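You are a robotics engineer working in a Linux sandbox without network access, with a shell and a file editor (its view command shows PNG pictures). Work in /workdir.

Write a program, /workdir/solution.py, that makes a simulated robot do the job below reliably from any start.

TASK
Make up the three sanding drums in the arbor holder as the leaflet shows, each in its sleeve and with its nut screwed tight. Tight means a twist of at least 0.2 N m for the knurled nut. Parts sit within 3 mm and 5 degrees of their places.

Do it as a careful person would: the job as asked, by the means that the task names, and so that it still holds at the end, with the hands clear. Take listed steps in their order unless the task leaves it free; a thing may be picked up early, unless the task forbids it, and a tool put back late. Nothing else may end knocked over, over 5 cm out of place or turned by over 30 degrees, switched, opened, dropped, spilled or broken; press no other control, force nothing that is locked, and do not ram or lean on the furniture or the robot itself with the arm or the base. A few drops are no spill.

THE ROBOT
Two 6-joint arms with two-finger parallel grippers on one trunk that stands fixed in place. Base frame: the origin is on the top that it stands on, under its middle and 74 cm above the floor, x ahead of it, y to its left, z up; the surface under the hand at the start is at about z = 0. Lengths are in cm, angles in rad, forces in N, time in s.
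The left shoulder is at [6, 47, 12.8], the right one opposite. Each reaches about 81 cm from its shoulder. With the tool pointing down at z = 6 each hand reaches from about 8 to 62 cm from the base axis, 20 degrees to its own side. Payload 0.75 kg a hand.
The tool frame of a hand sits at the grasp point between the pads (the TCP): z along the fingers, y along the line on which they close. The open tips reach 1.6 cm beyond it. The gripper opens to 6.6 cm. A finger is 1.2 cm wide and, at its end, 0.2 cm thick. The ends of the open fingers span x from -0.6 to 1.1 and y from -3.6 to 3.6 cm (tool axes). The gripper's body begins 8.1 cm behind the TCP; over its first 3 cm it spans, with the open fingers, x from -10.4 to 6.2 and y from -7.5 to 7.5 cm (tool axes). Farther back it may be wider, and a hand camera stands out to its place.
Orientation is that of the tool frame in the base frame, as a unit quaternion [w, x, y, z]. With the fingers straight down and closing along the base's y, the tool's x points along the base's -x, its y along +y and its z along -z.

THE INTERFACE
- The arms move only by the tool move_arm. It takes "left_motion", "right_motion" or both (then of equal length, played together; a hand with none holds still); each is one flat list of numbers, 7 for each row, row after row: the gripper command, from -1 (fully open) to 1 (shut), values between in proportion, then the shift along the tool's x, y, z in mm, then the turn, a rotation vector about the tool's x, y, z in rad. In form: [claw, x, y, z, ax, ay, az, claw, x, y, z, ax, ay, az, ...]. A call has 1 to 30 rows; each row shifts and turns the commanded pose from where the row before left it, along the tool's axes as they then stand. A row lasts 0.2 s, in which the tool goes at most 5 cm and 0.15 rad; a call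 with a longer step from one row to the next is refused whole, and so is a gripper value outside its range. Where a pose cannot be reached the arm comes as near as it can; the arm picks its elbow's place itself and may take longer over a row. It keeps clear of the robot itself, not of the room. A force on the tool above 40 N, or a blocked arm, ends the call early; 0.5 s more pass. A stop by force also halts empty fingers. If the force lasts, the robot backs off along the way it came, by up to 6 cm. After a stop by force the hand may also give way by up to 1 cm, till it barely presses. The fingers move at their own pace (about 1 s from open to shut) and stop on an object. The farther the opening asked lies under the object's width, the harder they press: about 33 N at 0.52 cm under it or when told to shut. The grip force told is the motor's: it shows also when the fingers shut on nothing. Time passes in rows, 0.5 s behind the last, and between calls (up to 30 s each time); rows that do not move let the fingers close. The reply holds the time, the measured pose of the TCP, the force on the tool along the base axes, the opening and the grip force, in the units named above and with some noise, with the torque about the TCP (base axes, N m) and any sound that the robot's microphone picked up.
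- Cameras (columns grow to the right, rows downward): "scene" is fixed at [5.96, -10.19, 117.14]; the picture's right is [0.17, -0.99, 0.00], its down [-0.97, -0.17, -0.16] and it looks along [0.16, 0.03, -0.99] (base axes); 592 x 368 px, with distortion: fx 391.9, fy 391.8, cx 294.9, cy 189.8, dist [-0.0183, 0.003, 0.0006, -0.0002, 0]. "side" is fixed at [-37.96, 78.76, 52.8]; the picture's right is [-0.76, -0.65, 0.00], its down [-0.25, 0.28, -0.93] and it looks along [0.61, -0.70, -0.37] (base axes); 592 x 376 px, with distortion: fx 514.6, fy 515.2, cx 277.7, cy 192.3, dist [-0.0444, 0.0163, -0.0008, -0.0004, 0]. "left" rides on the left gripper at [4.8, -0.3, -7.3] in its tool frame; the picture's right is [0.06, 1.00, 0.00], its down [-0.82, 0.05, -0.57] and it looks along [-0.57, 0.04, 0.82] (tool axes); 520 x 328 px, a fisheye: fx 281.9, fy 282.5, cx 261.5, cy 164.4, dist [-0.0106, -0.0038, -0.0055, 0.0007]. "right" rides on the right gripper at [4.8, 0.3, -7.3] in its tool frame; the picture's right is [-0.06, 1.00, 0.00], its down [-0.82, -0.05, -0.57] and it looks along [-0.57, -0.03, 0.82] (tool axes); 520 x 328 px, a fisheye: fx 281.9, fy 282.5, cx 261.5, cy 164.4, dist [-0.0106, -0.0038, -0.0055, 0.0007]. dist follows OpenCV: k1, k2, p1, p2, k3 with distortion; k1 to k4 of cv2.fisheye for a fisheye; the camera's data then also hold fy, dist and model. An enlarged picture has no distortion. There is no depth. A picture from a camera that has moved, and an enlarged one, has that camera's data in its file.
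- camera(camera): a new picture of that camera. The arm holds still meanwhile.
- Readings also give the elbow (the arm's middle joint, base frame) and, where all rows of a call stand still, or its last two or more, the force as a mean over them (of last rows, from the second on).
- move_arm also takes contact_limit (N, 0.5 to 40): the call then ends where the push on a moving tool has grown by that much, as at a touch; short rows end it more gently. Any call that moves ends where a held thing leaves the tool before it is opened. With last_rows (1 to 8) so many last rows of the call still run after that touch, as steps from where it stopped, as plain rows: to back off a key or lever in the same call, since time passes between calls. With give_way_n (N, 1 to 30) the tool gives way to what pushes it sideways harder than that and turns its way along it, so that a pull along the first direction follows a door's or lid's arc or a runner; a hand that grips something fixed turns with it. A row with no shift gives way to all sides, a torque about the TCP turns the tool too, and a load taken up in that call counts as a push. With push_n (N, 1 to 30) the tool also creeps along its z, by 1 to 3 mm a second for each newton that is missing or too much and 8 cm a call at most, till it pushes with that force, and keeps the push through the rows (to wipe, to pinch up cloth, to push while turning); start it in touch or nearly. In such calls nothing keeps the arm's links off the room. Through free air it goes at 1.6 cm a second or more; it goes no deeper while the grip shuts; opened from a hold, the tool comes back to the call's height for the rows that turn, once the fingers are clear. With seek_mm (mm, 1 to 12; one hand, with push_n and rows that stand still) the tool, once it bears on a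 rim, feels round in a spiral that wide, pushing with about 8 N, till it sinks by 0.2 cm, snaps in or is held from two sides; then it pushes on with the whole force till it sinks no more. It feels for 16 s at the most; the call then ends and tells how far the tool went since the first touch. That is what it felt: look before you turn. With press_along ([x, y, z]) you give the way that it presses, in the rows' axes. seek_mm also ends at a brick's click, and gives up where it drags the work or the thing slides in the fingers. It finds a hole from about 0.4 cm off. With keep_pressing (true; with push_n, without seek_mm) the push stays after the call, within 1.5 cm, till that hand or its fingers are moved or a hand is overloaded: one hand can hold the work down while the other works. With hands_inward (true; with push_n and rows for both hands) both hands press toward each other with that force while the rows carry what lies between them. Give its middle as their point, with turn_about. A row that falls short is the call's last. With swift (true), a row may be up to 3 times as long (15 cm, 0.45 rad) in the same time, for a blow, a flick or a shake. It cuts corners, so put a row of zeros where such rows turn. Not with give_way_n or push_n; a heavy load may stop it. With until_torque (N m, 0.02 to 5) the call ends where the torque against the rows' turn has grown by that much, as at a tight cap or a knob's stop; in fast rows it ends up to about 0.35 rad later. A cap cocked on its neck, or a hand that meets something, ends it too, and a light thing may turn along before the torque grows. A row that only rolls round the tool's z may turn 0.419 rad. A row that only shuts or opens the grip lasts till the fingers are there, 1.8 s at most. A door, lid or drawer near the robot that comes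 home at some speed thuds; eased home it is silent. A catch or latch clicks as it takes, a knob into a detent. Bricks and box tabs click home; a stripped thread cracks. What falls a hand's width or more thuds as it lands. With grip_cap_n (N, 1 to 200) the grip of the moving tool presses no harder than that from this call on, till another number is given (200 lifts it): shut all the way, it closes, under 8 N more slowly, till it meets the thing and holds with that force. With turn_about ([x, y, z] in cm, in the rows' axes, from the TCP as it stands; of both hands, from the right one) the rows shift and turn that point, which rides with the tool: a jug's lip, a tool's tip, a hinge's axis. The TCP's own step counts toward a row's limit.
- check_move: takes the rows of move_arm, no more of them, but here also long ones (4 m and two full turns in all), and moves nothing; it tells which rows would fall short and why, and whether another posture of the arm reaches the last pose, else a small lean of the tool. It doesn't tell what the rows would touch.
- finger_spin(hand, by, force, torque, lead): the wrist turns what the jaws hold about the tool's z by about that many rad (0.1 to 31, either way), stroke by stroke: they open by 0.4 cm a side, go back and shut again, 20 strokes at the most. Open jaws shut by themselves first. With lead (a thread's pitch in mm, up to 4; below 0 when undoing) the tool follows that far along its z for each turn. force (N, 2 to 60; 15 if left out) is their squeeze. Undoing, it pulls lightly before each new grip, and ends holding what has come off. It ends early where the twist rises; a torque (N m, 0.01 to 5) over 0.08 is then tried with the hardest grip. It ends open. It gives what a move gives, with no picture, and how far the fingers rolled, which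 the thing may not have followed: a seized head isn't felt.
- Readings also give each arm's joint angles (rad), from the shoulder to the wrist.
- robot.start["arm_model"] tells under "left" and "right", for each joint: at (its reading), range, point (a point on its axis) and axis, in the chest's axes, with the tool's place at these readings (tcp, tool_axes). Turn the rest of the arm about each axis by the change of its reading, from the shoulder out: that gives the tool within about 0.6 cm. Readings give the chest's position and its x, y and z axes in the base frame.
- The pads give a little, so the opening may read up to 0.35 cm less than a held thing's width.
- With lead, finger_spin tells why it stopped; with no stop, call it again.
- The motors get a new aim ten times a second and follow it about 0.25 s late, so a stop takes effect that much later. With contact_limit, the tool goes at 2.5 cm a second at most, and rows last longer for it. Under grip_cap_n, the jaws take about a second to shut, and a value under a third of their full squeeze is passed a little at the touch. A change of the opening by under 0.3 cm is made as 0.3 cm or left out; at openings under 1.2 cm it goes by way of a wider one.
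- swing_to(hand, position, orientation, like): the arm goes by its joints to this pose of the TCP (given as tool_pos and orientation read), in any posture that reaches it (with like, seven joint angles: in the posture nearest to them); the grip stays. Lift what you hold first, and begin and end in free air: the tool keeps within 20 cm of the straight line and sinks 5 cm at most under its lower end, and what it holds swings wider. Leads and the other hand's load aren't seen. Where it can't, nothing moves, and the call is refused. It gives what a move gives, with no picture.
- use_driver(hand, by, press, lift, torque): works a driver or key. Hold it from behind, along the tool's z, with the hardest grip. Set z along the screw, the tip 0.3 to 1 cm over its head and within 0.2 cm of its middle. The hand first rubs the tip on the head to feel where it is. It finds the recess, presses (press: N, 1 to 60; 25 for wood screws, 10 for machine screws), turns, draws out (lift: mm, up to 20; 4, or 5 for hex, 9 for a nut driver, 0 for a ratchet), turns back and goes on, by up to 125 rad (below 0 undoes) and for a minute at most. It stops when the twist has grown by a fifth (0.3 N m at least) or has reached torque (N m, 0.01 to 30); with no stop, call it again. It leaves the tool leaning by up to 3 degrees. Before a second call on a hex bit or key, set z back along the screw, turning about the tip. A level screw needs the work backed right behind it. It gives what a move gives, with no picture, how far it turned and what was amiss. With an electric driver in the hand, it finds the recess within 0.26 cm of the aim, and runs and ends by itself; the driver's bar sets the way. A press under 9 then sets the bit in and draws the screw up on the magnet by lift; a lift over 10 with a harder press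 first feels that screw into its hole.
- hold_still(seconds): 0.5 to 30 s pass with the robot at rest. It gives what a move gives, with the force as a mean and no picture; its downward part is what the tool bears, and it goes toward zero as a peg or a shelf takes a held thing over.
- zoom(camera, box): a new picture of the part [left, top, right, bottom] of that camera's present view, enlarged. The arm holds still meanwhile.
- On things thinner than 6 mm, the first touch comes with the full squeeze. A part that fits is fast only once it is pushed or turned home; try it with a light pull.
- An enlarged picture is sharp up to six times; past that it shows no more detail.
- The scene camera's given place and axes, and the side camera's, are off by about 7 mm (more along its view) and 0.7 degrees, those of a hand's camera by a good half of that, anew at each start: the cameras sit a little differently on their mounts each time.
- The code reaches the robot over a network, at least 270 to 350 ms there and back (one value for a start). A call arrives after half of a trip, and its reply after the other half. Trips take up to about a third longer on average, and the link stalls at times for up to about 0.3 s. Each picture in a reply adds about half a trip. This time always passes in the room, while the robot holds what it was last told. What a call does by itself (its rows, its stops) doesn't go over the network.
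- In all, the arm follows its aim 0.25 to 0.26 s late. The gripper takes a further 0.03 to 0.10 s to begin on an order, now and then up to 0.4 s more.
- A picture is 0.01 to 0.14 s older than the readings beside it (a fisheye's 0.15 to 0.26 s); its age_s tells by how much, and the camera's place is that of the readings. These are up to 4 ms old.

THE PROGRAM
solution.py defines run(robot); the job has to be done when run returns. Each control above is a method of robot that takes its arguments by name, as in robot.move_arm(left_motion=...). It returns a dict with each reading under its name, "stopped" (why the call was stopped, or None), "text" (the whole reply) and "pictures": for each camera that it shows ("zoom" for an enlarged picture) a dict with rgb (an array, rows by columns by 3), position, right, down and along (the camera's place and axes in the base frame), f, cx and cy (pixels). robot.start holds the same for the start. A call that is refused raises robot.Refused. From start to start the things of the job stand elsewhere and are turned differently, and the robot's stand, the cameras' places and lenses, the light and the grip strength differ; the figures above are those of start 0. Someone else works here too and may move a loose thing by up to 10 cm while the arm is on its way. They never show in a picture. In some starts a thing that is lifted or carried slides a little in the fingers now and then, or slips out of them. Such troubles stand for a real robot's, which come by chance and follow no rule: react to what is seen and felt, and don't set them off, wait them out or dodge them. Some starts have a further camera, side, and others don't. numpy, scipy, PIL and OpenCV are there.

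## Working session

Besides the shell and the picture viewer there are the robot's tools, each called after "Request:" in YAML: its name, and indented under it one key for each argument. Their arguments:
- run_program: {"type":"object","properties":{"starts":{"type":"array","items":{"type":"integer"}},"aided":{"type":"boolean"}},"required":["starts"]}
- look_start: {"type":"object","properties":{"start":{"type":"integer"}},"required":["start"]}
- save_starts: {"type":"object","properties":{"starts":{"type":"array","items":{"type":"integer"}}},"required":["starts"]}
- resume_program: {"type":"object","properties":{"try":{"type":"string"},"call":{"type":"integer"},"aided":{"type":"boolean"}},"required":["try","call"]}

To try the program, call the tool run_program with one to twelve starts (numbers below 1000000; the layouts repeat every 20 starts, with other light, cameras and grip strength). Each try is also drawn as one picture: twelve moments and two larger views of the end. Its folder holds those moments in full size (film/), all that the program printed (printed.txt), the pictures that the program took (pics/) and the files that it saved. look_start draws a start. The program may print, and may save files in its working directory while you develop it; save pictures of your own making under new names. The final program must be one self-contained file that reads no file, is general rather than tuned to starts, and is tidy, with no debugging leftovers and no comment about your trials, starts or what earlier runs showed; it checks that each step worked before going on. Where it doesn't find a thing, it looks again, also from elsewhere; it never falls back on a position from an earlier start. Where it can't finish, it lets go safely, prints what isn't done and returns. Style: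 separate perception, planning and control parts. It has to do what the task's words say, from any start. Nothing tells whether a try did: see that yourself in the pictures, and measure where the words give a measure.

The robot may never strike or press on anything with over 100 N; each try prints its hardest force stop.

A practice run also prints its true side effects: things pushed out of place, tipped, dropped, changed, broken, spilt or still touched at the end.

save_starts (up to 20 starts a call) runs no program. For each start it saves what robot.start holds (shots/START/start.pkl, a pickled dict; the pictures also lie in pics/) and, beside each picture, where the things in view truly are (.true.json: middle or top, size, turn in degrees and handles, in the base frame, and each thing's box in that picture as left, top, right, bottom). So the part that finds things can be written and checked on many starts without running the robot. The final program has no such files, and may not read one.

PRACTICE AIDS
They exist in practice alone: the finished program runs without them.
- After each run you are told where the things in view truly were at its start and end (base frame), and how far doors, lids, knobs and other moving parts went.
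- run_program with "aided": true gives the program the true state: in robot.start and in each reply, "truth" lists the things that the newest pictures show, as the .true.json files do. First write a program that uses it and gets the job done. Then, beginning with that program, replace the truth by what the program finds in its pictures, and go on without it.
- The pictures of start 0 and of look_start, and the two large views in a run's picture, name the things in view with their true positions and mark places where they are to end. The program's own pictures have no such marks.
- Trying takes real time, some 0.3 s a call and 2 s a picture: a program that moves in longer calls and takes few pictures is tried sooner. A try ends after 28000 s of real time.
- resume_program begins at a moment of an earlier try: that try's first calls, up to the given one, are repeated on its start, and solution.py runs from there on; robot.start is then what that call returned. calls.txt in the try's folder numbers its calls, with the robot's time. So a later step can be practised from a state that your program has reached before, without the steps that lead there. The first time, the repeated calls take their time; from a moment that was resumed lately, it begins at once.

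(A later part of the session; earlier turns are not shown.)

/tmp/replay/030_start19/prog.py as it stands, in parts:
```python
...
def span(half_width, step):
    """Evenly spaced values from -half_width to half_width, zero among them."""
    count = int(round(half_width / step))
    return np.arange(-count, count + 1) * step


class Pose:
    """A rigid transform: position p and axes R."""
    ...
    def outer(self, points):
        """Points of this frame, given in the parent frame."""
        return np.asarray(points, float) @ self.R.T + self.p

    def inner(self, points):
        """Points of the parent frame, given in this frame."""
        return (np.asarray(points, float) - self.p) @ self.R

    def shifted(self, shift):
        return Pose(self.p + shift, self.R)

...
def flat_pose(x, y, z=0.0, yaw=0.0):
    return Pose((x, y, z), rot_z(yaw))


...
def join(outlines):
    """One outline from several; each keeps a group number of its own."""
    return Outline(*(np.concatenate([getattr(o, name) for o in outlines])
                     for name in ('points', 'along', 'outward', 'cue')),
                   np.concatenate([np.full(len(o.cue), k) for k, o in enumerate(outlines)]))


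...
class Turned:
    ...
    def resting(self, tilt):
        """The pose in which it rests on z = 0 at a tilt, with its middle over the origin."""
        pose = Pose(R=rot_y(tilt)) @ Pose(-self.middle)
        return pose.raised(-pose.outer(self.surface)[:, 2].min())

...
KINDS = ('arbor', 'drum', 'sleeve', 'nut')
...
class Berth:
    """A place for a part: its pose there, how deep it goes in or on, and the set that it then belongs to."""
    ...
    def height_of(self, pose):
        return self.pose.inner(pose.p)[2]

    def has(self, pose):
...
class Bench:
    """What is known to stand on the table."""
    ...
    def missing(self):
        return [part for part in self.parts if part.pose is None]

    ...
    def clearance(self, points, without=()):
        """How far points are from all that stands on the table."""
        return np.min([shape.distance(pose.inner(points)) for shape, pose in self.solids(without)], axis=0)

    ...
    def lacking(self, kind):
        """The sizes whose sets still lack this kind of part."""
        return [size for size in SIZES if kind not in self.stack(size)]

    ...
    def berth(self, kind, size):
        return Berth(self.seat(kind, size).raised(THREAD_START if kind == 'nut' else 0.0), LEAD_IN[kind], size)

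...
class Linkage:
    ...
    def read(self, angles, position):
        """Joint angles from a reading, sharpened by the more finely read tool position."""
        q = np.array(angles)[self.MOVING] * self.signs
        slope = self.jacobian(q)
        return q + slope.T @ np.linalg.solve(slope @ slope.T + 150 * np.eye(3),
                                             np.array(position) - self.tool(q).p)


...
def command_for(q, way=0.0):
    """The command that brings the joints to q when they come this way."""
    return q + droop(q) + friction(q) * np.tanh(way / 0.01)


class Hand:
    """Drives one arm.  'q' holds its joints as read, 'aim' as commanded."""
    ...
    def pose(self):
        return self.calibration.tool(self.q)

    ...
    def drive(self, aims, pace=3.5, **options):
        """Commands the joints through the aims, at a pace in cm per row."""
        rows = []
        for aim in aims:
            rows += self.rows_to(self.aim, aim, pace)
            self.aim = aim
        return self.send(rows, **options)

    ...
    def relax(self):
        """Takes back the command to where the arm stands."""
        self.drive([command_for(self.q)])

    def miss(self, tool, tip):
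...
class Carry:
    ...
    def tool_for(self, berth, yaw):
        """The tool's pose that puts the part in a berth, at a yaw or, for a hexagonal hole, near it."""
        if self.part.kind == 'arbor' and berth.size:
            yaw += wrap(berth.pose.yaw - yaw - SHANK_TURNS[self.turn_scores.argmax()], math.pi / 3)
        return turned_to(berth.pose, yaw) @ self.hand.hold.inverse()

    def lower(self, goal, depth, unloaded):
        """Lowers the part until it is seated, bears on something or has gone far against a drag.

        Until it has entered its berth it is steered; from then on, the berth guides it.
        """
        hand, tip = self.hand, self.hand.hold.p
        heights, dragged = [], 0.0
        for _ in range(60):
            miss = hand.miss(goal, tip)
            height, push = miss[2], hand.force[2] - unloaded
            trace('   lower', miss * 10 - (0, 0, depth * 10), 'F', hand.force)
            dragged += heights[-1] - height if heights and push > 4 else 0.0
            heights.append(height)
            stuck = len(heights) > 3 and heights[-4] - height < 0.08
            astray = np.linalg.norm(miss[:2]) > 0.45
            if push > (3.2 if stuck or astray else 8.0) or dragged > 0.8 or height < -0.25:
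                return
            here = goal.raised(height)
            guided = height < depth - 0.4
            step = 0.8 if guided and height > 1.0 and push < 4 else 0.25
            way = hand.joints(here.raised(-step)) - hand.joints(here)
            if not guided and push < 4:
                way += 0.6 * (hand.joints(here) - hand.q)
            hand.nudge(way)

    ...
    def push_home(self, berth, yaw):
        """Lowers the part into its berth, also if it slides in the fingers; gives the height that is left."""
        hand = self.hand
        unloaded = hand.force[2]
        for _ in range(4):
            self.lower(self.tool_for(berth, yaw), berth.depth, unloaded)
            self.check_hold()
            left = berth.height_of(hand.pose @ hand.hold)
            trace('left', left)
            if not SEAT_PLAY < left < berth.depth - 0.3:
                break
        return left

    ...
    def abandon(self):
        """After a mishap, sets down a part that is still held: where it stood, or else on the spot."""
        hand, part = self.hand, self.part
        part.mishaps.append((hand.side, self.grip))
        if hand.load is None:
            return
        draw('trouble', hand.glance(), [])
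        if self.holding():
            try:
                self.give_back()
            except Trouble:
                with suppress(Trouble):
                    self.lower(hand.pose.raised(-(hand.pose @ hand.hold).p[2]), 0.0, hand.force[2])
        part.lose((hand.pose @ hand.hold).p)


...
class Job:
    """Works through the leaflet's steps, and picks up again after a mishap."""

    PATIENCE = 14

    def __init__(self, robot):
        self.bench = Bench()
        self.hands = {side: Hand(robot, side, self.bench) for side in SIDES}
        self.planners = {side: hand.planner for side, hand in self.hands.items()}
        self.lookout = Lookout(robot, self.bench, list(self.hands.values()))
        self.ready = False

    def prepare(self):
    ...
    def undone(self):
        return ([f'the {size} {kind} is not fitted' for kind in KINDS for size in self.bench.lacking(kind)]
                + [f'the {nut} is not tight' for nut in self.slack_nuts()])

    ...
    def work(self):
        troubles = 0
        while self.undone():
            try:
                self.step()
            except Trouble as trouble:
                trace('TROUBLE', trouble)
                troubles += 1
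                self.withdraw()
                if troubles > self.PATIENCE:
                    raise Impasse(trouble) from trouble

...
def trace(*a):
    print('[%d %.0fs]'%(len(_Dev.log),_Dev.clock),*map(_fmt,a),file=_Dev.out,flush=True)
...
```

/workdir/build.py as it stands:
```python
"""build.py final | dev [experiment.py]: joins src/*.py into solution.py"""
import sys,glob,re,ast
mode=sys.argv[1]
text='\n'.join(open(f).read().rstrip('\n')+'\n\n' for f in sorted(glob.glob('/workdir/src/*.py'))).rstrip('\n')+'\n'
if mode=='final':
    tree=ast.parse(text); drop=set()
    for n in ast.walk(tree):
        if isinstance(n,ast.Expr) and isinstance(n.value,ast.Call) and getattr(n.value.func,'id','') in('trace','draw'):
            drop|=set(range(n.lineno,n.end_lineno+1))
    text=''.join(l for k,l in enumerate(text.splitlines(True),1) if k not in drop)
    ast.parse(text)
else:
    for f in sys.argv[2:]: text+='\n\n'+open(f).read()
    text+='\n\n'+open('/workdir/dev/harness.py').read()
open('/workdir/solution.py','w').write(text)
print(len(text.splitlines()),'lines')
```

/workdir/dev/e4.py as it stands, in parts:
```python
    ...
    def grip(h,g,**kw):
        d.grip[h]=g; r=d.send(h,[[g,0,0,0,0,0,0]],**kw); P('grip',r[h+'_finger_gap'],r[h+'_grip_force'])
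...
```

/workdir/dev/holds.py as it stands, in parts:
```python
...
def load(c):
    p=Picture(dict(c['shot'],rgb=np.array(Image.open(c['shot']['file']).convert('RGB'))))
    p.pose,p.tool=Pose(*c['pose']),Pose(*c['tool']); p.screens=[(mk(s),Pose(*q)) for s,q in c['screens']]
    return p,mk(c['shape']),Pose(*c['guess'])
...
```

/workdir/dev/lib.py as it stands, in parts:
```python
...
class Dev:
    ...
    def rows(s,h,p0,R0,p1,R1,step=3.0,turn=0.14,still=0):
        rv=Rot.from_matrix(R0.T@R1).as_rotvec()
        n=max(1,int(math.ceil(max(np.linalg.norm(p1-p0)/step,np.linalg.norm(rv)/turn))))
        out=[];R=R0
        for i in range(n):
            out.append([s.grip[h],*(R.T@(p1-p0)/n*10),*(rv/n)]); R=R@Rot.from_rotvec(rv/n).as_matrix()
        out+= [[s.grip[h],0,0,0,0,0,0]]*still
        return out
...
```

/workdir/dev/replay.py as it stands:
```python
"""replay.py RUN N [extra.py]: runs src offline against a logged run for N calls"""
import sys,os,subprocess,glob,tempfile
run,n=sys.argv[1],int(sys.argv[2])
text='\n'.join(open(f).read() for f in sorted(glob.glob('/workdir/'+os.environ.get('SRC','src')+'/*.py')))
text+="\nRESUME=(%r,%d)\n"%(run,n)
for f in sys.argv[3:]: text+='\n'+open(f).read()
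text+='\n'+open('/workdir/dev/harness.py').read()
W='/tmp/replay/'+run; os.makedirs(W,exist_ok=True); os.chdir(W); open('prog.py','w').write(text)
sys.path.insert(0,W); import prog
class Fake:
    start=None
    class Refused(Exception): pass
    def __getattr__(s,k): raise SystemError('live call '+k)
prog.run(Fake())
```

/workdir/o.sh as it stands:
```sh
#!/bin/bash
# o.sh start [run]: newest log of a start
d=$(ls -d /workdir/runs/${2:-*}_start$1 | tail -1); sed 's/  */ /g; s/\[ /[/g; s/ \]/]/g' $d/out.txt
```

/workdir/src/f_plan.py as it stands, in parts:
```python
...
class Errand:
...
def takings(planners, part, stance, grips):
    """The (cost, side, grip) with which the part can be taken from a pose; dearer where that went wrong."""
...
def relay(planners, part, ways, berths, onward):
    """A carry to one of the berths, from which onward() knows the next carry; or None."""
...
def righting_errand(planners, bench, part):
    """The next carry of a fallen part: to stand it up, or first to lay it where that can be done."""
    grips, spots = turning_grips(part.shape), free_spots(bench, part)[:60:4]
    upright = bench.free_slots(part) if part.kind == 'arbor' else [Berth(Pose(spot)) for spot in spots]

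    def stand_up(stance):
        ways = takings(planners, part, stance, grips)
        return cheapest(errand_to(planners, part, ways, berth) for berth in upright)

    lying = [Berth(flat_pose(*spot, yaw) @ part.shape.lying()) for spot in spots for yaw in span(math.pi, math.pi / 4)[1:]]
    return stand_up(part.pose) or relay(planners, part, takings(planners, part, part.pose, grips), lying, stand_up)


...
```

```bash
cd /workdir && cat > dev/ed.py <<'EOF'
def sub(f,a,b,n=1):
    f='/workdir/src/'+f
    import glob; f=glob.glob(f+'*')[0]
    s=open(f).read(); assert s.count(a)==n,(f,a,s.count(a)); open(f,'w').write(s.replace(a,b))
EOF
PYTHONPATH=dev python3 - <<'EOF'
from ed import sub
sub('b_','''        return self.pose.inner(pose.p)[2]
''','''        return pose.p[2] - self.pose.p[2]
''')
sub('f_','''    lying = [Berth(flat_pose(*spot, yaw) @ part.shape.lying()) for spot in spots for yaw in span(math.pi, math.pi / 4)[1:]]
    return stand_up(part.pose) or relay(planners, part, takings(planners, part, part.pose, grips), lying, stand_up)
''','''    def lay_down(stance):
        lying = [Berth(flat_pose(*spot, k * math.pi / 4) @ part.shape.lying()) for spot in spots for k in range(8)]
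        return relay(planners, part, takings(planners, part, stance, grips), lying, stand_up)

    def bring_out(stance):
        roomier = [Berth(stance.shifted((spot - stance.p) * (1, 1, 0))) for spot in spots[:4]]
        return relay(planners, part, takings(planners, part, stance, grips), roomier, lay_down)

    return stand_up(part.pose) or lay_down(part.pose) or bring_out(part.pose)
''')
sub('g_','''        self.drive([command_for(self.q)])
''','''        self.drive([command_for(self.q)], 0.5)
''')
sub('h_','''            if push > (3.2 if stuck or astray else 8.0) or''','''            if push > (3.2 if stuck or astray or height < 0.1 else 8.0) or''')
sub('h_','''            self.lower(self.tool_for(berth, yaw), berth.depth, unloaded)
''','''            with suppress(Trouble):
                self.lower(self.tool_for(berth, yaw), berth.depth, unloaded)
''')
sub('h_','''    PATIENCE = 14
''','''    PATIENCE, MOST_STEPS = 14, 70
''')
sub('h_','''        troubles = 0
        while self.undone():
            try:
''','''        troubles = 0
        for _ in range(self.MOST_STEPS):
            if not self.undone():
                return
            try:
''')
EOF
cat > dev/p5.py <<'EOF'
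def carry_out(job,errand):
    b=job.bench; rng=np.random.default_rng(1)
    for kind in KINDS:
        for k,part in enumerate([p for p in b.parts if p.kind==kind and p.pose]):
            keep=part.pose
            for tries in range(200):
                st=part.shape.resting(math.pi) if (kind=='nut' and k<2) or (kind=='drum' and k==0) else part.shape.lying()
                part.pose=flat_pose(*(np.array([30,0])+rng.normal(0,(8,15),2)),0,rng.uniform(-3.14,3.14))@st
                if b.clearance(part.pose.outer(np.r_[part.shape.surface,[part.shape.middle]]),[part]).min()>0.3: break
            t=_time.process_time()
            e=righting_errand(job.planners,b,part)
            r='%s pitch %.2f tilt %.0f cost %.1f'%(e.side,e.grip.pitch,e.berth.pose.tilt*57.3,e.cost) if e else 'NONE room %.1f'%b.clearance(part.pose.outer(part.shape.middle),[part])
            print(part,part.pose.p[:2].round(),'tilt %.0f'%(part.pose.tilt*57.3),r,'%.1fs'%(_time.process_time()-t),flush=True)
            part.pose=keep
    raise SystemError
Job.carry_out=carry_out
EOF
timeout 550 python3 dev/replay.py 030_start19 66 dev/p5.py | head -20
```

```text
arbor [16. 16.] tilt 96 left pitch 1.94 tilt 96 cost 4.9 6.9s
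arbor [21.  7.] tilt 96 NONE room 0.7 1.3s
arbor [23.  2.] tilt 96 NONE room 0.6 0.9s
small drum [  8. -28.] tilt 180 right pitch 2.30 tilt 93 cost 5.1 48.8s
medium drum [29.  3.] tilt 93 left pitch -0.84 tilt 0 cost 1.5 13.4s
large drum [27. 30.] tilt 93 left pitch -0.84 tilt 0 cost 0.9 8.3s
small sleeve [29. 29.] tilt 90 left pitch -1.26 tilt 90 cost 4.3 28.5s
medium sleeve [29. -1.] tilt 90 NONE room 3.7 0.8s
large sleeve [26. -1.] tilt 90 right pitch 1.52 tilt 90 cost 3.9 35.0s
nut [ 22. -17.] tilt 180 right pitch 2.41 tilt 90 cost 7.2 71.8s
nut [26.  4.] tilt 180 left pitch 2.46 tilt 90 cost 8.7 62.8s
nut [16.  4.] tilt 90 left pitch 1.62 tilt 90 cost 5.0 59.7s
^^^^^^^^^^^^^^^^^^^
  File "/tmp/replay/030_start19/prog.py", line 2273, in carry_out
    raise SystemError
SystemError
```

```bash
cd /workdir && cat > dev/x12.py <<'EOF'
# injected drops, no screwing
import random as _rnd
_given_up=set(); _dropped=set(); _R=_rnd.Random(5)
Job.PATIENCE,Job.MOST_STEPS=60,200
def _tight(s,nut): nut.tight=True
Job.tighten=_tight
_lack=Bench.lacking
Bench.lacking=lambda s,kind:[z for z in _lack(s,kind) if z not in _given_up]
_tbj=Hand.travel_by_joints; _send=Hand.send
def tbj(s,goal,without=()):
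    s.inject=s.load is not None and id(s.load) not in _dropped
    try: _tbj(s,goal,without)
    finally: s.inject=False
def send(s,rows,**o):
    if getattr(s,'inject',False) and len(rows)>4:
        s.inject=False; _dropped.add(id(s.load)); _R.seed(int(abs(s.q[0])*1e5)); k=_R.randrange(1,min(28,len(rows)-2))
        claw=1-2*min(6.6,s.gap+1.5)/6.6
        _send(s,rows[:k]+[[claw,*r[1:]] for r in rows[k:k+2]]); trace('INJECT drop',s.load,(s.pose@s.hold).p)
        _send(s,[[1,0,0,0,0,0,0]]*3); s.aim,s.adrift=command_for(s.q),True
        return False
    return _send(s,rows,**o)
Hand.travel_by_joints,Hand.send=tbj,send
_step=Job.step
def step(s):
    try: _step(s)
    except Impasse as e:
        b=s.bench; kind=[k for k in KINDS if b.lacking(k)][0]
        part=(b.missing() or [p for p in b.parts if p.kind==kind and not p.fitted])[0]
        trace('IMPASSE',e,part.pose or 'missing'); z=part.size or b.lacking(part.kind)[0]; _given_up.add(z)
        for p in b.parts:
            if p is part or (p.size==z and not p.fitted): p.kind='junk'; p.pose=p.pose or Pose((200,0,0))
Job.step=step
EOF
python3 build.py dev dev/x12.py
```

```text
2356 lines
```

Request:
run_program:
  starts: [0,1,2,3,4,6,7,8]
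  aided: true

```text
start 0: the program ran to its end; ended at 3977 s after 1581 calls; force stops 0; side effects: none; picture: runs/031_start0/film.png
truly, at the start (base frame, cm): arbor middle [10.5, 12.0, 5.0], turned -90.0 degrees; small rubber drum middle [25.3, 27.2, 2.7], turned 121.0 degrees; small sanding sleeve middle [31.2, -18.9, 2.5], turned 125.0 degrees; arbor middle [10.5, 6.5, 5.0], turned -73.0 degrees; medium rubber drum middle [31.8, 15.5, 2.7], turned -100.0 degrees; medium sanding sleeve middle [25.6, -42.7, 2.5], turned -9.0 degrees; arbor middle [10.5, 1.0, 5.0], turned -56.0 degrees; large rubber drum middle [32.5, 2.4, 2.7], turned 78.0 degrees; large sanding sleeve middle [0.7, -31.4, 2.5], turned 122.0 degrees; knurled nut middle [3.7, 14.9, 0.7], turned -139.0 degrees; knurled nut middle [36.1, -12.2, 0.7], turned 58.0 degrees; knurled nut middle [19.0, -26.4, 0.7], turned 21.0 degrees
truly, at the end (base frame, cm): arbor middle [22.6, -15.5, 5.4], turned -32.0 degrees; small rubber drum middle [25.3, 27.2, 2.7], turned 121.0 degrees; small sanding sleeve middle [32.2, -19.6, 2.5], turned 127.0 degrees; arbor middle [14.0, 4.3, 0.9], turned 10.0 degrees; medium rubber drum middle [31.8, 15.5, 2.7], turned -100.0 degrees; medium sanding sleeve middle [25.6, -42.7, 2.5], turned -9.0 degrees; arbor middle [31.7, -17.1, 0.9], turned -42.0 degrees; large rubber drum middle [38.0, -9.7, 3.4], turned 103.0 degrees; large sanding sleeve middle [0.7, -31.4, 2.5], turned 122.0 degrees; knurled nut middle [3.7, 14.9, 0.7], turned -139.0 degrees; knurled nut middle [35.9, -12.3, 0.7], turned 60.0 degrees; knurled nut middle [19.0, -26.4, 0.7], turned 21.0 degrees; locker door middle [17.0, -96.2, 3.7], turned -93.0 degrees
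The three sanding drums are made up.

start 1: the program ran to its end; ended at 1412 s after 767 calls; force stops 0; side effects: none; picture: runs/031_start1/film.png
truly, at the start (base frame, cm): arbor middle [25.5, 17.0, 5.0], turned -90.0 degrees; small rubber drum middle [54.9, 28.6, 2.7], turned -80.0 degrees; small sanding sleeve middle [11.8, -21.3, 2.5], turned 37.0 degrees; arbor middle [25.5, 11.5, 5.0], turned -73.0 degrees; medium rubber drum middle [40.4, 26.4, 2.7], turned 144.0 degrees; medium sanding sleeve middle [51.0, -4.6, 2.5], turned -12.0 degrees; arbor middle [25.5, 6.0, 5.0], turned -56.0 degrees; large rubber drum middle [11.5, 10.8, 2.7], turned 90.0 degrees; large sanding sleeve middle [24.3, -7.1, 2.5], turned -40.0 degrees; knurled nut middle [34.1, 25.0, 0.7], turned 107.0 degrees; knurled nut middle [32.0, -18.9, 0.7], turned -166.0 degrees; knurled nut middle [25.9, -24.4, 0.7], turned 162.0 degrees; leaflet middle [65.9, -0.8, 13.3], turned -91.0 degrees
truly, at the end (base frame, cm): arbor middle [32.9, 2.5, 7.8], turned -88.0 degrees; small rubber drum middle [54.9, 28.6, 2.7], turned -80.0 degrees; small sanding sleeve middle [11.8, -21.3, 2.5], turned 37.0 degrees; arbor middle [38.2, -2.3, 4.1], turned 1.0 degrees; medium rubber drum middle [40.4, 26.4, 2.7], turned 144.0 degrees; medium sanding sleeve middle [51.0, -4.6, 2.5], turned -12.0 degrees; arbor middle [30.0, 1.3, 0.9], turned 8.0 degrees; large rubber drum middle [11.5, 10.8, 2.7], turned 90.0 degrees; large sanding sleeve middle [24.3, -7.1, 2.5], turned -40.0 degrees; knurled nut middle [34.1, 25.0, 0.7], turned 107.0 degrees; knurled nut middle [32.0, -18.9, 0.7], turned -166.0 degrees; knurled nut middle [25.9, -24.4, 0.7], turned 162.0 degrees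; locker door middle [32.0, -91.2, 3.7], turned -93.0 degrees; locker door middle [13.0, -91.2, 3.7], turned -88.0 degrees
Stopped: no clear way for the left arm.
Not done: the small arbor is not fitted, the medium arbor is not fitted, the large arbor is not fitted, the small drum is not fitted, the medium drum is not fitted, the large drum is not fitted, the small sleeve is not fitted, the medium sleeve is not fitted, the large sleeve is not fitted, the small nut is not fitted, the medium nut is not fitted, the large nut is not fitted

start 2: the program ran to its end; ended at 3594 s after 1320 calls; force stops 0; side effects: none; picture: runs/031_start2/film.png
truly, at the start (base frame, cm): arbor middle [15.5, 12.0, 5.0], turned -90.0 degrees; small rubber drum middle [33.3, 13.5, 2.7], turned -2.0 degrees; small sanding sleeve middle [24.6, -29.0, 2.5], turned -120.0 degrees; arbor middle [15.5, 6.5, 5.0], turned -73.0 degrees; medium rubber drum middle [9.7, -7.7, 2.7], turned 91.0 degrees; medium sanding sleeve middle [2.4, -24.4, 2.5], turned -137.0 degrees; arbor middle [15.5, 1.0, 5.0], turned -56.0 degrees; large rubber drum middle [29.0, 20.5, 2.7], turned -39.0 degrees; large sanding sleeve middle [37.7, -17.5, 2.5], turned -156.0 degrees; knurled nut middle [40.8, -3.8, 0.7], turned -115.0 degrees; knurled nut middle [33.0, -24.8, 0.7], turned -144.0 degrees; knurled nut middle [19.4, -7.6, 0.7], turned 42.0 degrees; leaflet middle [54.5, -10.5, 13.3], turned -90.0 degrees
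truly, at the end (base frame, cm): arbor middle [23.7, -14.2, 4.1], turned -164.0 degrees; small rubber drum middle [33.3, 13.5, 2.7], turned -2.0 degrees; small sanding sleeve middle [24.6, -29.0, 2.5], turned -120.0 degrees; arbor middle [16.4, -3.5, 0.9], turned 115.0 degrees; medium rubber drum middle [9.7, -7.7, 2.7], turned 91.0 degrees; medium sanding sleeve middle [2.4, -24.4, 2.5], turned -137.0 degrees; arbor middle [16.2, -1.9, 0.9], turned -97.0 degrees; large rubber drum middle [29.0, 20.5, 2.7], turned -39.0 degrees; large sanding sleeve middle [37.7, -17.5, 2.5], turned -156.0 degrees; knurled nut middle [40.8, -3.8, 0.7], turned -115.0 degrees; knurled nut middle [33.0, -24.8, 0.7], turned -144.0 degrees; knurled nut middle [19.4, -7.6, 0.7], turned 42.0 degrees; locker door middle [22.0, -96.2, 3.7], turned -93.0 degrees
The three sanding drums are made up.

start 3: the program ran to its end; ended at 2340 s after 1110 calls; force stops 0; side effects: none; picture: runs/031_start3/film.png
truly, at the start (base frame, cm): arbor middle [10.5, 12.0, 5.0], turned -90.0 degrees; small rubber drum middle [34.8, 13.9, 2.7], turned -172.0 degrees; small sanding sleeve middle [30.7, -11.4, 2.5], turned -8.0 degrees; arbor middle [10.5, 6.5, 5.0], turned -73.0 degrees; medium rubber drum middle [32.8, -0.4, 2.7], turned 108.0 degrees; medium sanding sleeve middle [7.8, -20.2, 2.5], turned -4.0 degrees; arbor middle [10.5, 1.0, 5.0], turned -56.0 degrees; large rubber drum middle [22.1, 22.8, 2.7], turned -167.0 degrees; large sanding sleeve middle [22.1, -28.5, 2.5], turned -10.0 degrees; knurled nut middle [26.0, 15.5, 0.7], turned -146.0 degrees; knurled nut middle [9.1, -8.7, 0.7], turned 54.0 degrees; knurled nut middle [33.5, -22.9, 0.7], turned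 95.0 degrees; leaflet middle [49.7, -5.7, 13.3], turned -95.0 degrees
truly, at the end (base frame, cm): arbor middle [23.1, -23.5, 2.1], turned 171.0 degrees; small rubber drum middle [22.6, 3.5, 6.2], turned 174.0 degrees; small sanding sleeve middle [29.6, -3.2, 1.5], turned -171.0 degrees; arbor middle [22.6, -15.5, 5.4], turned -92.0 degrees; medium rubber drum middle [32.8, -0.4, 2.7], turned 108.0 degrees; medium sanding sleeve middle [7.8, -20.2, 2.5], turned -4.0 degrees; arbor middle [22.6, 3.5, 5.4], turned -90.0 degrees; large rubber drum middle [22.6, -15.5, 6.2], turned 145.0 degrees; large sanding sleeve middle [22.5, -15.5, 6.2], turned -80.0 degrees; knurled nut middle [26.0, 15.5, 0.7], turned -146.0 degrees; knurled nut middle [22.6, -15.5, 10.2], turned -36.0 degrees; knurled nut middle [39.2, -12.3, 1.3], turned 44.0 degrees; locker door middle [17.0, -96.2, 3.7], turned -93.0 degrees
The three sanding drums are made up.

start 4: the program ran to its end; ended at 484 s after 259 calls; force stops 3, the hardest at 45 N; side effects: none; picture: runs/031_start4/film.png
truly, at the start (base frame, cm): arbor middle [25.5, 22.0, 5.0], turned -90.0 degrees; small rubber drum middle [23.8, 36.7, 2.7], turned -50.0 degrees; small sanding sleeve middle [48.9, -4.1, 2.5], turned -2.0 degrees; arbor middle [25.5, 16.5, 5.0], turned -73.0 degrees; medium rubber drum middle [46.7, 4.2, 2.7], turned -170.0 degrees; medium sanding sleeve middle [44.2, -25.9, 2.5], turned -111.0 degrees; arbor middle [25.5, 11.0, 5.0], turned -56.0 degrees; large rubber drum middle [38.7, 33.3, 2.7], turned 20.0 degrees; large sanding sleeve middle [35.6, -27.7, 2.5], turned 173.0 degrees; knurled nut middle [29.2, -27.7, 0.7], turned -163.0 degrees; knurled nut middle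 [23.1, 3.3, 0.7], turned 97.0 degrees; knurled nut middle [18.7, -13.0, 0.7], turned -55.0 degrees; leaflet middle [64.1, 3.0, 13.3], turned -92.0 degrees
truly, at the end (base frame, cm): arbor middle [29.1, 12.3, 3.1], turned -106.0 degrees; small rubber drum middle [23.8, 36.7, 2.7], turned -50.0 degrees; small sanding sleeve middle [48.9, -4.1, 2.5], turned -2.0 degrees; arbor middle [29.5, 4.2, 0.9], turned 29.0 degrees; medium rubber drum middle [46.7, 4.2, 2.7], turned -170.0 degrees; medium sanding sleeve middle [44.2, -25.9, 2.5], turned -111.0 degrees; arbor middle [29.6, 10.6, 3.5], turned -98.0 degrees; large rubber drum middle [38.7, 33.3, 2.7], turned 20.0 degrees; large sanding sleeve middle [35.6, -27.7, 2.5], turned 173.0 degrees; knurled nut middle [29.2, -27.7, 0.7], turned -163.0 degrees; knurled nut middle [23.1, 3.3, 0.7], turned 97.0 degrees; knurled nut middle [18.7, -13.0, 0.7], turned -55.0 degrees; locker door middle [32.0, -86.2, 3.7], turned -93.0 degrees; locker door middle [13.0, -86.2, 3.7], turned -88.0 degrees
The three sanding drums are made up.

start 6: the program ran to its end; ended at 2177 s after 1209 calls; force stops 0; side effects: none; picture: runs/031_start6/film.png
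truly, at the start (base frame, cm): arbor middle [15.5, 22.0, 5.0], turned -90.0 degrees; small rubber drum middle [33.8, 24.9, 2.7], turned -153.0 degrees; small sanding sleeve middle [6.1, 7.3, 2.5], turned -178.0 degrees; arbor middle [15.5, 16.5, 5.0], turned -73.0 degrees; medium rubber drum middle [33.0, 35.0, 2.7], turned -95.0 degrees; medium sanding sleeve middle [35.2, 0.4, 2.5], turned 33.0 degrees; arbor middle [15.5, 11.0, 5.0], turned -56.0 degrees; large rubber drum middle [23.6, 26.2, 2.7], turned 89.0 degrees; large sanding sleeve middle [12.6, -27.0, 2.5], turned 71.0 degrees; knurled nut middle [31.2, -18.9, 0.7], turned -60.0 degrees; knurled nut middle [17.9, 1.4, 0.7], turned 103.0 degrees; knurled nut middle [27.0, -28.0, 0.7], turned 19.0 degrees; leaflet middle [51.8, 2.1, 13.3], turned -89.0 degrees
truly, at the end (base frame, cm): arbor middle [27.6, -5.5, 5.4], turned -32.0 degrees; small rubber drum middle [29.0, 24.6, 1.4], turned -169.0 degrees; small sanding sleeve middle [6.1, 7.3, 2.5], turned -178.0 degrees; arbor middle [27.6, 13.5, 5.4], turned -31.0 degrees; medium rubber drum middle [33.0, 35.0, 2.7], turned -95.0 degrees; medium sanding sleeve middle [35.2, 0.4, 2.5], turned 33.0 degrees; arbor middle [32.3, 21.1, 0.9], turned -167.0 degrees; large rubber drum middle [27.6, -5.5, 6.2], turned -153.0 degrees; large sanding sleeve middle [27.7, -5.5, 6.2], turned 62.0 degrees; knurled nut middle [27.6, -5.5, 10.2], turned 172.0 degrees; knurled nut middle [25.2, -2.1, 4.5], turned -131.0 degrees; knurled nut middle [27.1, -27.8, 0.7], turned 24.0 degrees; locker door middle [22.0, -86.2, 3.7], turned -93.0 degrees; locker door middle [3.0, -86.2, 3.7], turned -88.0 degrees; stile middle [38.0, -95.9, 0.9], turned 2.0 degrees
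The three sanding drums are made up.

start 7: the program ran to its end; ended at 5337 s after 2856 calls; force stops 6, the hardest at 46 N; side effects: none; picture: runs/031_start7/film.png
truly, at the start (base frame, cm): arbor middle [15.5, 12.0, 5.0], turned -90.0 degrees; small rubber drum middle [34.0, 12.8, 2.7], turned -78.0 degrees; small sanding sleeve middle [35.2, -31.4, 2.5], turned 167.0 degrees; arbor middle [15.5, 6.5, 5.0], turned -73.0 degrees; medium rubber drum middle [45.5, 25.1, 2.7], turned -43.0 degrees; medium sanding sleeve middle [26.3, -29.9, 2.5], turned 51.0 degrees; arbor middle [15.5, 1.0, 5.0], turned -56.0 degrees; large rubber drum middle [43.2, 13.0, 2.7], turned -76.0 degrees; large sanding sleeve middle [16.8, -32.7, 2.5], turned 176.0 degrees; knurled nut middle [15.2, -6.7, 0.7], turned -120.0 degrees; knurled nut middle [37.0, 1.9, 0.7], turned -3.0 degrees; knurled nut middle [22.7, -44.3, 0.7], turned 34.0 degrees; leaflet middle [53.4, -16.7, 13.3], turned -83.0 degrees
truly, at the end (base frame, cm): arbor middle [25.9, -15.6, 4.1], turned 17.0 degrees; small rubber drum middle [34.0, 12.8, 2.7], turned -78.0 degrees; small sanding sleeve middle [35.2, -31.4, 2.5], turned 167.0 degrees; arbor middle [27.6, -15.5, 5.4], turned 30.0 degrees; medium rubber drum middle [45.5, 25.1, 2.7], turned -43.0 degrees; medium sanding sleeve middle [26.3, -29.9, 2.5], turned 51.0 degrees; arbor middle [15.3, -4.9, 0.9], turned 65.0 degrees; large rubber drum middle [39.4, 1.2, 3.5], turned -87.0 degrees; large sanding sleeve middle [16.8, -32.7, 2.5], turned 176.0 degrees; knurled nut middle [15.2, -6.8, 0.7], turned -120.0 degrees; knurled nut middle [36.3, 1.9, 0.7], turned -12.0 degrees; knurled nut middle [22.7, -44.3, 0.7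], turned 34.0 degrees; locker door middle [22.0, -96.2, 3.7], turned -93.0 degrees
Stopped: the large drum is not where it was.
Not done: the large drum is not fitted, the large sleeve is not fitted, the large nut is not fitted

start 8: the program ran to its end; ended at 2296 s after 1214 calls; force stops 0; side effects: none; picture: runs/031_start8/film.png
truly, at the start (base frame, cm): arbor middle [25.5, 22.0, 5.0], turned -90.0 degrees; small rubber drum middle [44.8, 22.4, 2.7], turned -55.0 degrees; small sanding sleeve middle [25.9, -10.6, 2.5], turned 34.0 degrees; arbor middle [25.5, 16.5, 5.0], turned -73.0 degrees; medium rubber drum middle [30.5, 28.6, 2.7], turned 170.0 degrees; medium sanding sleeve middle [48.5, -22.3, 2.5], turned -151.0 degrees; arbor middle [25.5, 11.0, 5.0], turned -56.0 degrees; large rubber drum middle [25.0, 42.2, 2.7], turned -44.0 degrees; large sanding sleeve middle [46.7, -41.4, 2.5], turned 141.0 degrees; knurled nut middle [32.7, -23.4, 0.7], turned -88.0 degrees; knurled nut middle [47.7, 13.1, 0.7], turned 79.0 degrees; knurled nut middle [50.8, -30.6, 0.7], turned 11.0 degrees; leaflet middle [64.7, 2.6, 13.3], turned -93.0 degrees
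truly, at the end (base frame, cm): arbor middle [37.6, 13.5, 5.4], turned -87.0 degrees; small rubber drum middle [44.8, 22.4, 2.7], turned -55.0 degrees; small sanding sleeve middle [25.9, -10.6, 2.5], turned 34.0 degrees; arbor middle [37.6, -5.5, 5.4], turned -90.0 degrees; medium rubber drum middle [30.5, 28.6, 2.7], turned 170.0 degrees; medium sanding sleeve middle [48.5, -22.3, 2.5], turned -151.0 degrees; arbor middle [38.4, -3.8, 4.1], turned -166.0 degrees; large rubber drum middle [25.0, 42.2, 2.7], turned -44.0 degrees; large sanding sleeve middle [46.7, -41.4, 2.5], turned 141.0 degrees; knurled nut middle [32.7, -23.4, 0.7], turned -88.0 degrees; knurled nut middle [47.7, 13.1, 0.7], turned 79.0 degrees; knurled nut middle [50.8, -30.6, 0.7], turned 11.0 degrees; locker door middle [32.0, -86.2, 3.7], turned -93.0 degrees; locker door middle [13.0, -86.2, 3.7], turned -88.0 degrees
Stopped: the arbor is not where it was.
Not done: the medium arbor is not fitted, the small drum is not fitted, the medium drum is not fitted, the large drum is not fitted, the small sleeve is not fitted, the medium sleeve is not fitted, the large sleeve is not fitted, the small nut is not fitted, the medium nut is not fitted, the large nut is not fitted
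```

```bash
cd /workdir; for s in 0 1 2 3; do echo "== $s"; ./o.sh $s 031 | grep "INJECT\|=====\|TROUBLE\|IMPASSE\|found\|STOPPED\|Error\|MISSED" | tail -n +10 | sed 's/ tilt /t/; s/ yaw / y/; s/TROUBLE the \(left\|right\) arm was stopped on its way/./' | cut -c1-105 | uniq -f2 | head -34; done
```

```text
== 0
[63 137s] ===== arbor large left 0.500 0.856
[75 178s] INJECT drop arbor [23.84 -15.28 9.35]
[77 180s] .
[110 249s] found arbor <[4.42 -21.6 1.03]t83.9 y85> 0.792
[110 249s] ===== arbor large left 0.500 0.726
[124 291s] INJECT drop arbor [19.03 5.78 19.96]
[126 293s] .
[146 317s] found arbor <[15.45 8.17 1.38]t83.7 y-89> 0.973
[146 317s] ===== arbor large left 0.500 1.055
[160 355s] INJECT drop arbor [22.21 -10.43 15.22]
[162 357s] .
[195 431s] ===== arbor large right 0.350 0.789
[200 452s] TROUBLE the arbor is not where it was
[219 477s] ===== arbor large right 0.500 1.005
[224 497s] TROUBLE the arbor is not where it was
[243 522s] ===== arbor large right 0.350 1.274
[248 542s] TROUBLE the arbor is not where it was
[268 570s] ===== arbor large left 0.650 1.176
[271 583s] TROUBLE the arbor is not where it was
[470 1111s] found arbor <[-2.49 -40.68 1.]t82.7 y-140> 0.724
[470 1111s] ===== arbor <[12.06 5.8 0.38]t0.0 y-0> right 0.942 3.062
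[475 1143s] TROUBLE the arbor is not where it was
[633 1562s] found arbor <[-13.63 -43.86 1.29]t82.2 y-21> 0.636
[633 1562s] ===== arbor <[10. -25.57 1.39]t83.7 y90> right 1.780 5.300
[677 1654s] found arbor <[10.4 -25.39 0.91]t84.1 y92> 0.671
[677 1654s] ===== arbor <[12.03 11.35 0.33]t0.0 y-0> left -0.995 4.294
[712 1726s] TROUBLE no clear way for the left arm
[734 1759s] found arbor <[10.13 -25.05 1.05]t83.7 y91> 0.691
[734 1759s] ===== arbor <[12.06 5.8 0.38]t0.0 y-0> left -1.047 5.055
[785 1856s] ===== arbor large right 0.350 0.677
[819 1917s] ===== arbor <[13.23 -8.77 1.39]t83.7 y-135> right -2.094 6.418
[821 1930s] TROUBLE the arbor is not where it was
[854 2009s] ===== arbor small left 0.350 0.535
[857 2019s] TROUBLE the arbor is not where it was
== 1
[66 139s] ===== arbor large right 0.350 0.133
[82 172s] INJECT drop arbor [30.89 1.89 6.96]
[84 174s] .
[109 201s] found arbor <[30.08 6.52 1.19]t83.4 y-83> 0.853
[109 201s] ===== arbor large right 0.350 0.276
[128 251s] INJECT drop arbor [35.8 -1.02 7.23]
[130 252s] .
[180 371s] found arbor <[-7.17 -17.24 1.07]t83.2 y-136> 0.642
[180 371s] ===== arbor large left 0.500 0.807
[193 405s] INJECT drop arbor [34.94 -0.34 8.03]
[195 406s] .
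[241 513s] found arbor <[11.4 -35.32 0.89]t84.5 y-167> 0.813
[241 513s] ===== arbor <[26.03 17.74 0.38]t0.0 y-0> right 0.942 1.681
[246 536s] TROUBLE the arbor is not where it was
[269 561s] found arbor <[-8.93 -23.05 1.47]t83.8 y-112> 0.676
[269 561s] ===== arbor <[25.92 12.24 0.36]t0.0 y-0> right -0.838 2.236
[274 574s] TROUBLE the arbor is not where it was
[298 602s] found arbor <[-5.08 -24.22 1.58]t84.7 y-171> 0.641
[298 602s] ===== arbor <[25.91 6.74 0.38]t0.0 y-0> right -0.733 1.746
[300 609s] TROUBLE the arbor is not where it was
[323 634s] found arbor <[-8.96 -22.79 1.42]t83.6 y-112> 0.641
[323 634s] ===== arbor <[25.92 12.24 0.36]t0.0 y-0> right -0.890 2.295
[333 670s] TROUBLE the arbor is not where it was
[357 698s] found arbor <[-8.1 -18.94 1.07]t83.6 y-91> 0.663
[357 698s] ===== arbor <[25.92 12.24 0.36]t0.0 y-0> right 1.047 3.851
[359 705s] TROUBLE the arbor is not where it was
[382 730s] found arbor <[-6.61 -23.06 1.28]t84.5 y-141> 0.695
[382 730s] ===== arbor <[25.91 6.74 0.38]t0.0 y-0> right -0.785 1.910
[384 736s] TROUBLE the arbor is not where it was
[407 761s] found arbor <[-6.51 -22.83 1.01]t84.1 y-142> 0.686
[407 761s] ===== arbor <[25.92 12.24 0.36]t0.0 y-0> right -0.942 2.121
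[412 775s] TROUBLE the arbor is not where it was
[436 803s] found arbor <[-9.37 -23.97 -0.25]t0.6 y-2> 0.633
[436 803s] ===== arbor small right 0.500 1.100
== 2
[62 139s] ===== arbor large right 0.350 0.126
[75 172s] INJECT drop arbor [22.01 -7.23 7.39]
[77 174s] .
[99 201s] found arbor <[18.99 -4.02 0.15]t0.1 y-0> 0.901
[99 201s] ===== arbor large right 0.350 0.128
[109 240s] INJECT drop arbor [20.72 -20.92 16.12]
[111 241s] .
[133 268s] found arbor <[10.79 -4.12 1.31]t84.1 y-1> 0.852
[133 268s] ===== arbor large right 0.350 0.129
[148 305s] INJECT drop arbor [26.58 -12.04 5.78]
[150 306s] .
[339 842s] found arbor <[-11.4 54.95 1.37]t83.4 y42> 0.658
[339 842s] ===== arbor large right 0.200 0.574
[344 861s] TROUBLE the arbor is not where it was
[705 1939s] found arbor <[48.8 56.09 1.37]t84.1 y180> 0.609
[705 1939s] ===== arbor <[5.43 24. 1.39]t83.7 y-0> left -1.676 5.091
[707 1953s] TROUBLE the arbor is not where it was
[827 2286s] found arbor <[22.97 -1.86 1.72]t84.1 y-175> 0.618
[827 2286s] ===== arbor <[14.37 11.22 0.35]t0.0 y-0> left -0.681 6.988
[831 2304s] TROUBLE the arbor is not where it was
[1032 2847s] found arbor <[40.58 56.03 1.02]t83.4 y180> 0.621
[1032 2847s] ===== arbor <[5.43 24. 1.39]t83.7 y-0> left -1.676 5.103
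[1037 2867s] TROUBLE the arbor is not where it was
[1218 3324s] found arbor <[40.47 55.99 1.61]t83.3 y180> 0.624
[1218 3324s] ===== arbor <[5.43 24. 1.39]t83.7 y-0> left -1.623 5.108
[1223 3344s] TROUBLE the arbor is not where it was
[1318 3574s] found arbor <[14.24 -43.52 1.53]t82.8 y-174> 0.656
[1318 3574s] IMPASSE the arms have no way to take the arbor <[14.24 -43.52 1.53]t82.8 y-174>
[1318 3574s] IMPASSE the arms have no way to take the arbor <[10.79 -4.12 1.31]t84.1 y-1>
[1318 3574s] IMPASSE the arms have no way to take the arbor <[22.97 -1.86 1.72]t84.1 y-175>
== 3
[62 141s] ===== arbor large right 0.350 0.741
[76 180s] INJECT drop arbor [22.33 -15.56 5.31]
[78 182s] .
[99 205s] found arbor <[23.74 -16.76 1.53]t82.3 y-103> 0.661
[99 205s] ===== arbor large left 0.500 0.800
[115 253s] INJECT drop arbor [18.67 -1.47 17.94]
[117 255s] .
[137 279s] found arbor <[14.06 -2.1 1.16]t83.9 y-97> 0.712
[137 279s] ===== arbor large left 0.500 1.046
[154 320s] INJECT drop arbor [13.96 -6.13 6.13]
[156 322s] .
[177 347s] found arbor <[10.66 -8.24 1.12]t83.9 y-90> 0.820
[177 347s] ===== arbor <[13.23 27.23 1.39]t83.7 y-135> left 1.623 5.422
[245 537s] found arbor <[13.57 26.77 1.14]t83.6 y-137> 0.647
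[245 537s] ===== arbor <[10.01 11.92 0.42]t0.0 y-0> left 0.942 1.435
[296 642s] ===== arbor large right 0.350 0.361
[328 704s] ===== arbor <[13.23 27.23 1.39]t83.7 y-135> left 1.885 4.748
[370 795s] found arbor <[13.5 26.89 1.24]t83.5 y-134> 0.624
[370 795s] ===== arbor <[9.97 11.95 0.41]t0.0 y-0> left 0.942 1.410
[416 889s] ===== arbor small left 0.350 0.097
[445 932s] ===== arbor <[10. 22.57 1.39]t83.7 y-90> right -1.361 12.817
[452 967s] TROUBLE the arbor is not where it was
[482 1019s] found arbor <[17.34 -41.89 1.52]t84.0 y145> 0.644
[482 1019s] IMPASSE the arms have no way to take the arbor <[17.34 -41.89 1.52]t84.0 y145>
[482 1019s] ===== large drum large left 0.500 1.677
[494 1052s] INJECT drop large drum [21.43 6.44 14.17]
[496 1057s] .
[558 1217s] found large drum <[20.16 -20.03 2.85]t89.4 y-90> 0.632
[558 1217s] ===== small drum small left 0.200 0.010
[574 1252s] INJECT drop small drum [26.04 6.11 15.39]
[576 1256s] .
[596 1279s] found small drum <[29.53 9.08 0.03]t0.3 y4> 0.762
[596 1279s] ===== small drum small right 0.200 0.687
[632 1344s] ===== large drum <[28. 24. 0.]t0.0 y-0> right 1.100 3.477
```

```bash
cd /workdir && cat > dev/drops.py <<'EOF'
"""natural drops in logged runs: what fell, from how high"""
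import glob,pickle,re,sys,os
for d in sorted(glob.glob('/workdir/runs/0*')):
    if os.path.basename(d)[:3] in sys.argv[1:] or not os.path.exists(d+'/out.txt'): continue
    cur=''; n=0; ev=[]
    for l in open(d+'/out.txt'):
        if '=====' in l and 'tighten' not in l: cur=' '.join(l.split('=====')[1].split()[:2]); n+=1
        if 'held thing left' in l: ev.append((int(l[1:].split()[0]),cur,'left' if 'left hand' in l else 'right'))
    if ev:
        start,log=pickle.load(open(d+'/log.pkl','rb'))
        print(os.path.basename(d),n,[(c,w,log[c-1][3][s+'_tool_pos'],log[c-1][3][s+'_finger_gap']) for c,w,s in ev])
EOF
python3 dev/drops.py 031 | cut -c1-260; grep -c "=====" runs/0{1,2,3}*/out.txt 2>/dev/null | awk -F: '{s+=$2; n+=($2>8)} END{print s,n}'
```

```text
018_start1 11 [(437, 'nut medium', [38.93, -2.03, 11.46], 0.0), (630, 'nut large', [36.81, -8.81, 11.21], 0.0)]
023_start9 14 [(749, 'nut small', [33.77, 19.86, 10.68], 0.0)]
025_start3 10 [(632, 'nut large', [20.35, -15.72, 11.0], 0.0), (780, 'nut large', [20.31, -15.62, 11.03], 0.0), (930, 'nut large', [20.31, -15.6, 11.04], 0.0), (1081, 'nut large', [20.32, -15.6, 11.05], 0.0), (1234, 'nut large', [20.39, -15.4, 11.02], 0.0), (1
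026_start10 10 [(554, 'nut small', [29.54, 5.72, 11.11], 0.0), (593, 'nut small', [29.55, 5.73, 11.15], 0.0), (647, 'nut small', [29.6, 5.72, 11.03], 0.0), (684, 'nut small', [29.69, 5.59, 11.09], 0.0), (740, 'nut small', [29.63, 5.62, 11.15], 0.0)]
026_start11 10 [(559, 'nut medium', [35.34, -0.17, 10.94], 0.0), (603, 'nut medium', [35.37, 0.03, 10.82], 0.0), (624, 'nut medium', [35.44, 0.75, 10.71], 0.0), (625, 'nut medium', [35.42, 0.74, 10.71], 0.0), (658, 'nut medium', [35.38, -0.01, 10.94], 0.0), (6
026_start12 10 [(531, 'nut small', [28.6, 5.07, 11.12], 0.0), (594, 'nut small', [28.59, 5.07, 11.22], 0.0), (636, 'nut small', [28.54, 5.22, 10.93], 0.0), (677, 'nut small', [28.41, 5.17, 11.17], 0.0), (718, 'nut small', [28.57, 5.12, 11.2], 0.0)]
026_start13 14 [(541, 'nut large', [35.83, -15.05, 11.02], 0.0), (967, 'nut medium', [35.87, -5.4, 10.95], 0.0), (1006, 'nut medium', [35.9, -5.35, 11.07], 0.0), (1067, 'nut medium', [35.78, -5.48, 11.11], 0.0), (1104, 'nut medium', [35.81, -5.78, 10.93], 0.0)
026_start14 12 [(697, 'nut small', [29.59, 10.91, 11.25], 0.0), (713, 'nut small', [30.28, 9.31, 11.17], 0.0), (729, 'nut small', [30.33, 9.36, 11.07], 0.0), (764, 'nut small', [29.3, 11.17, 11.23], 0.0)]
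026_start4 11 [(574, 'nut medium', [38.68, 6.1, 11.2], 0.0), (609, 'nut medium', [38.97, 5.9, 11.23], 0.0), (667, 'nut medium', [39.1, 5.86, 11.08], 0.0), (668, 'nut medium', [39.11, 5.86, 11.07], 0.0), (880, 'nut large', [35.64, -5.53, 10.99], 0.0), (917, 'nu
026_start6 11 [(596, 'nut small', [25.74, 13.07, 11.25], 0.0), (920, 'nut medium', [29.05, 5.09, 11.0], 0.0), (1081, 'nut medium', [28.93, 5.2, 11.0], 0.0)]
026_start7 14 [(794, 'nut large', [25.39, -14.82, 11.0], 0.0), (837, 'nut large', [25.45, -14.56, 11.07], 0.0)]
026_start8 10 [(555, 'nut medium', [38.82, 5.41, 11.05], 0.0), (610, 'nut medium', [38.86, 5.44, 11.07], 0.0), (628, 'nut medium', [38.82, 3.26, 11.05], 0.0), (646, 'nut medium', [38.96, 3.53, 11.03], 0.0), (694, 'nut medium', [38.84, 5.44, 11.09], 0.0)]
028_start15 15 [(360, 'sleeve medium', [8.75, -17.59, 16.44], 2.24)]
028_start42 2 [(115, 'arbor small', [18.44, 10.04, 16.28], 0.0)]
029_start41 10 [(672, 'nut medium', [35.67, 0.53, 10.83], 0.0), (686, 'nut medium', [35.66, 0.44, 11.53], 0.0)]
030_start16 4 [(171, 'large drum', [24.44, 16.78, 20.16], 1.52)]
030_start41 13 [(269, 'large drum', [37.79, -10.06, 8.08], 4.95)]
030_start49 14 [(406, 'nut medium', [20.23, 10.09, 5.78], 0.0)]
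030_start51 14 [(402, 'nut medium', [19.15, -2.29, 5.16], 0.81), (773, 'nut large', [19.27, -1.78, 13.48], 0.0)]
908 43
```

```bash
cd /workdir && cat dev/where.py; python3 - <<'EOF'
import pickle
start,log=pickle.load(open('/workdir/runs/031_start3/log.pkl','rb'))
for c in (98,):
    for t in log[c][3]['truth'][:4]: print(t)
EOF
ls runs/031_start3 | grep search | head -20
```

```text
import pickle,sys,glob
d=glob.glob('/workdir/runs/'+sys.argv[1])[0]; s,log=pickle.load(open(d+'/log.pkl','rb'))
a,b=int(sys.argv[3]),int(sys.argv[4]); last=None
for k in range(a,min(b,len(log))):
    ts=[(t['name'][:14],[round(x,1) for x in t['centre']],round(t.get('tilt',0))) for t in log[k][3].get('truth') or [] if sys.argv[2] in t['name']]
    if ts and ts!=last: print(k+1,log[k][3].get('clock'),ts); last=ts
{'name': 'arbor', 'centre': [22.8, -21.0, 3.0], 'size': [2.2, 2.2, 9.2], 'yaw': 166.0, 'tilt': 126, 'foot_top_z': [-0.8, 6.7]}
{'name': 'small rubber drum', 'centre': [34.8, 13.9, 2.7], 'size': [3.0, 3.0, 5.3], 'yaw': -172.0, 'tilt': 0, 'foot_top_z': [0.0, 5.3]}
{'name': 'small sanding sleeve', 'centre': [30.7, -11.4, 2.5], 'size': [3.0, 3.0, 5.0], 'yaw': -8.0, 'tilt': 0, 'foot_top_z': [0.0, 5.0]}
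{'name': 'arbor', 'centre': [10.5, 6.5, 5.0], 'size': [2.2, 2.2, 9.2], 'yaw': -73.0, 'tilt': 0, 'foot_top_z': [0.4, 9.6]}
v099_027_search.jpg
v1043_215_search.jpg
v1076_220_search.jpg
v137_032_search.jpg
v177_037_search.jpg
v219_044_search.jpg
v221_045_search.jpg
v223_046_search.jpg
v225_047_search.jpg
v227_048_search.jpg
v229_049_search.jpg
v233_050_search.jpg
v235_051_search.jpg
v237_052_search.jpg
v239_053_search.jpg
v243_054_search.jpg
v245_055_search.jpg
v296_063_search.jpg
v370_077_search.jpg
v416_085_search.jpg
```

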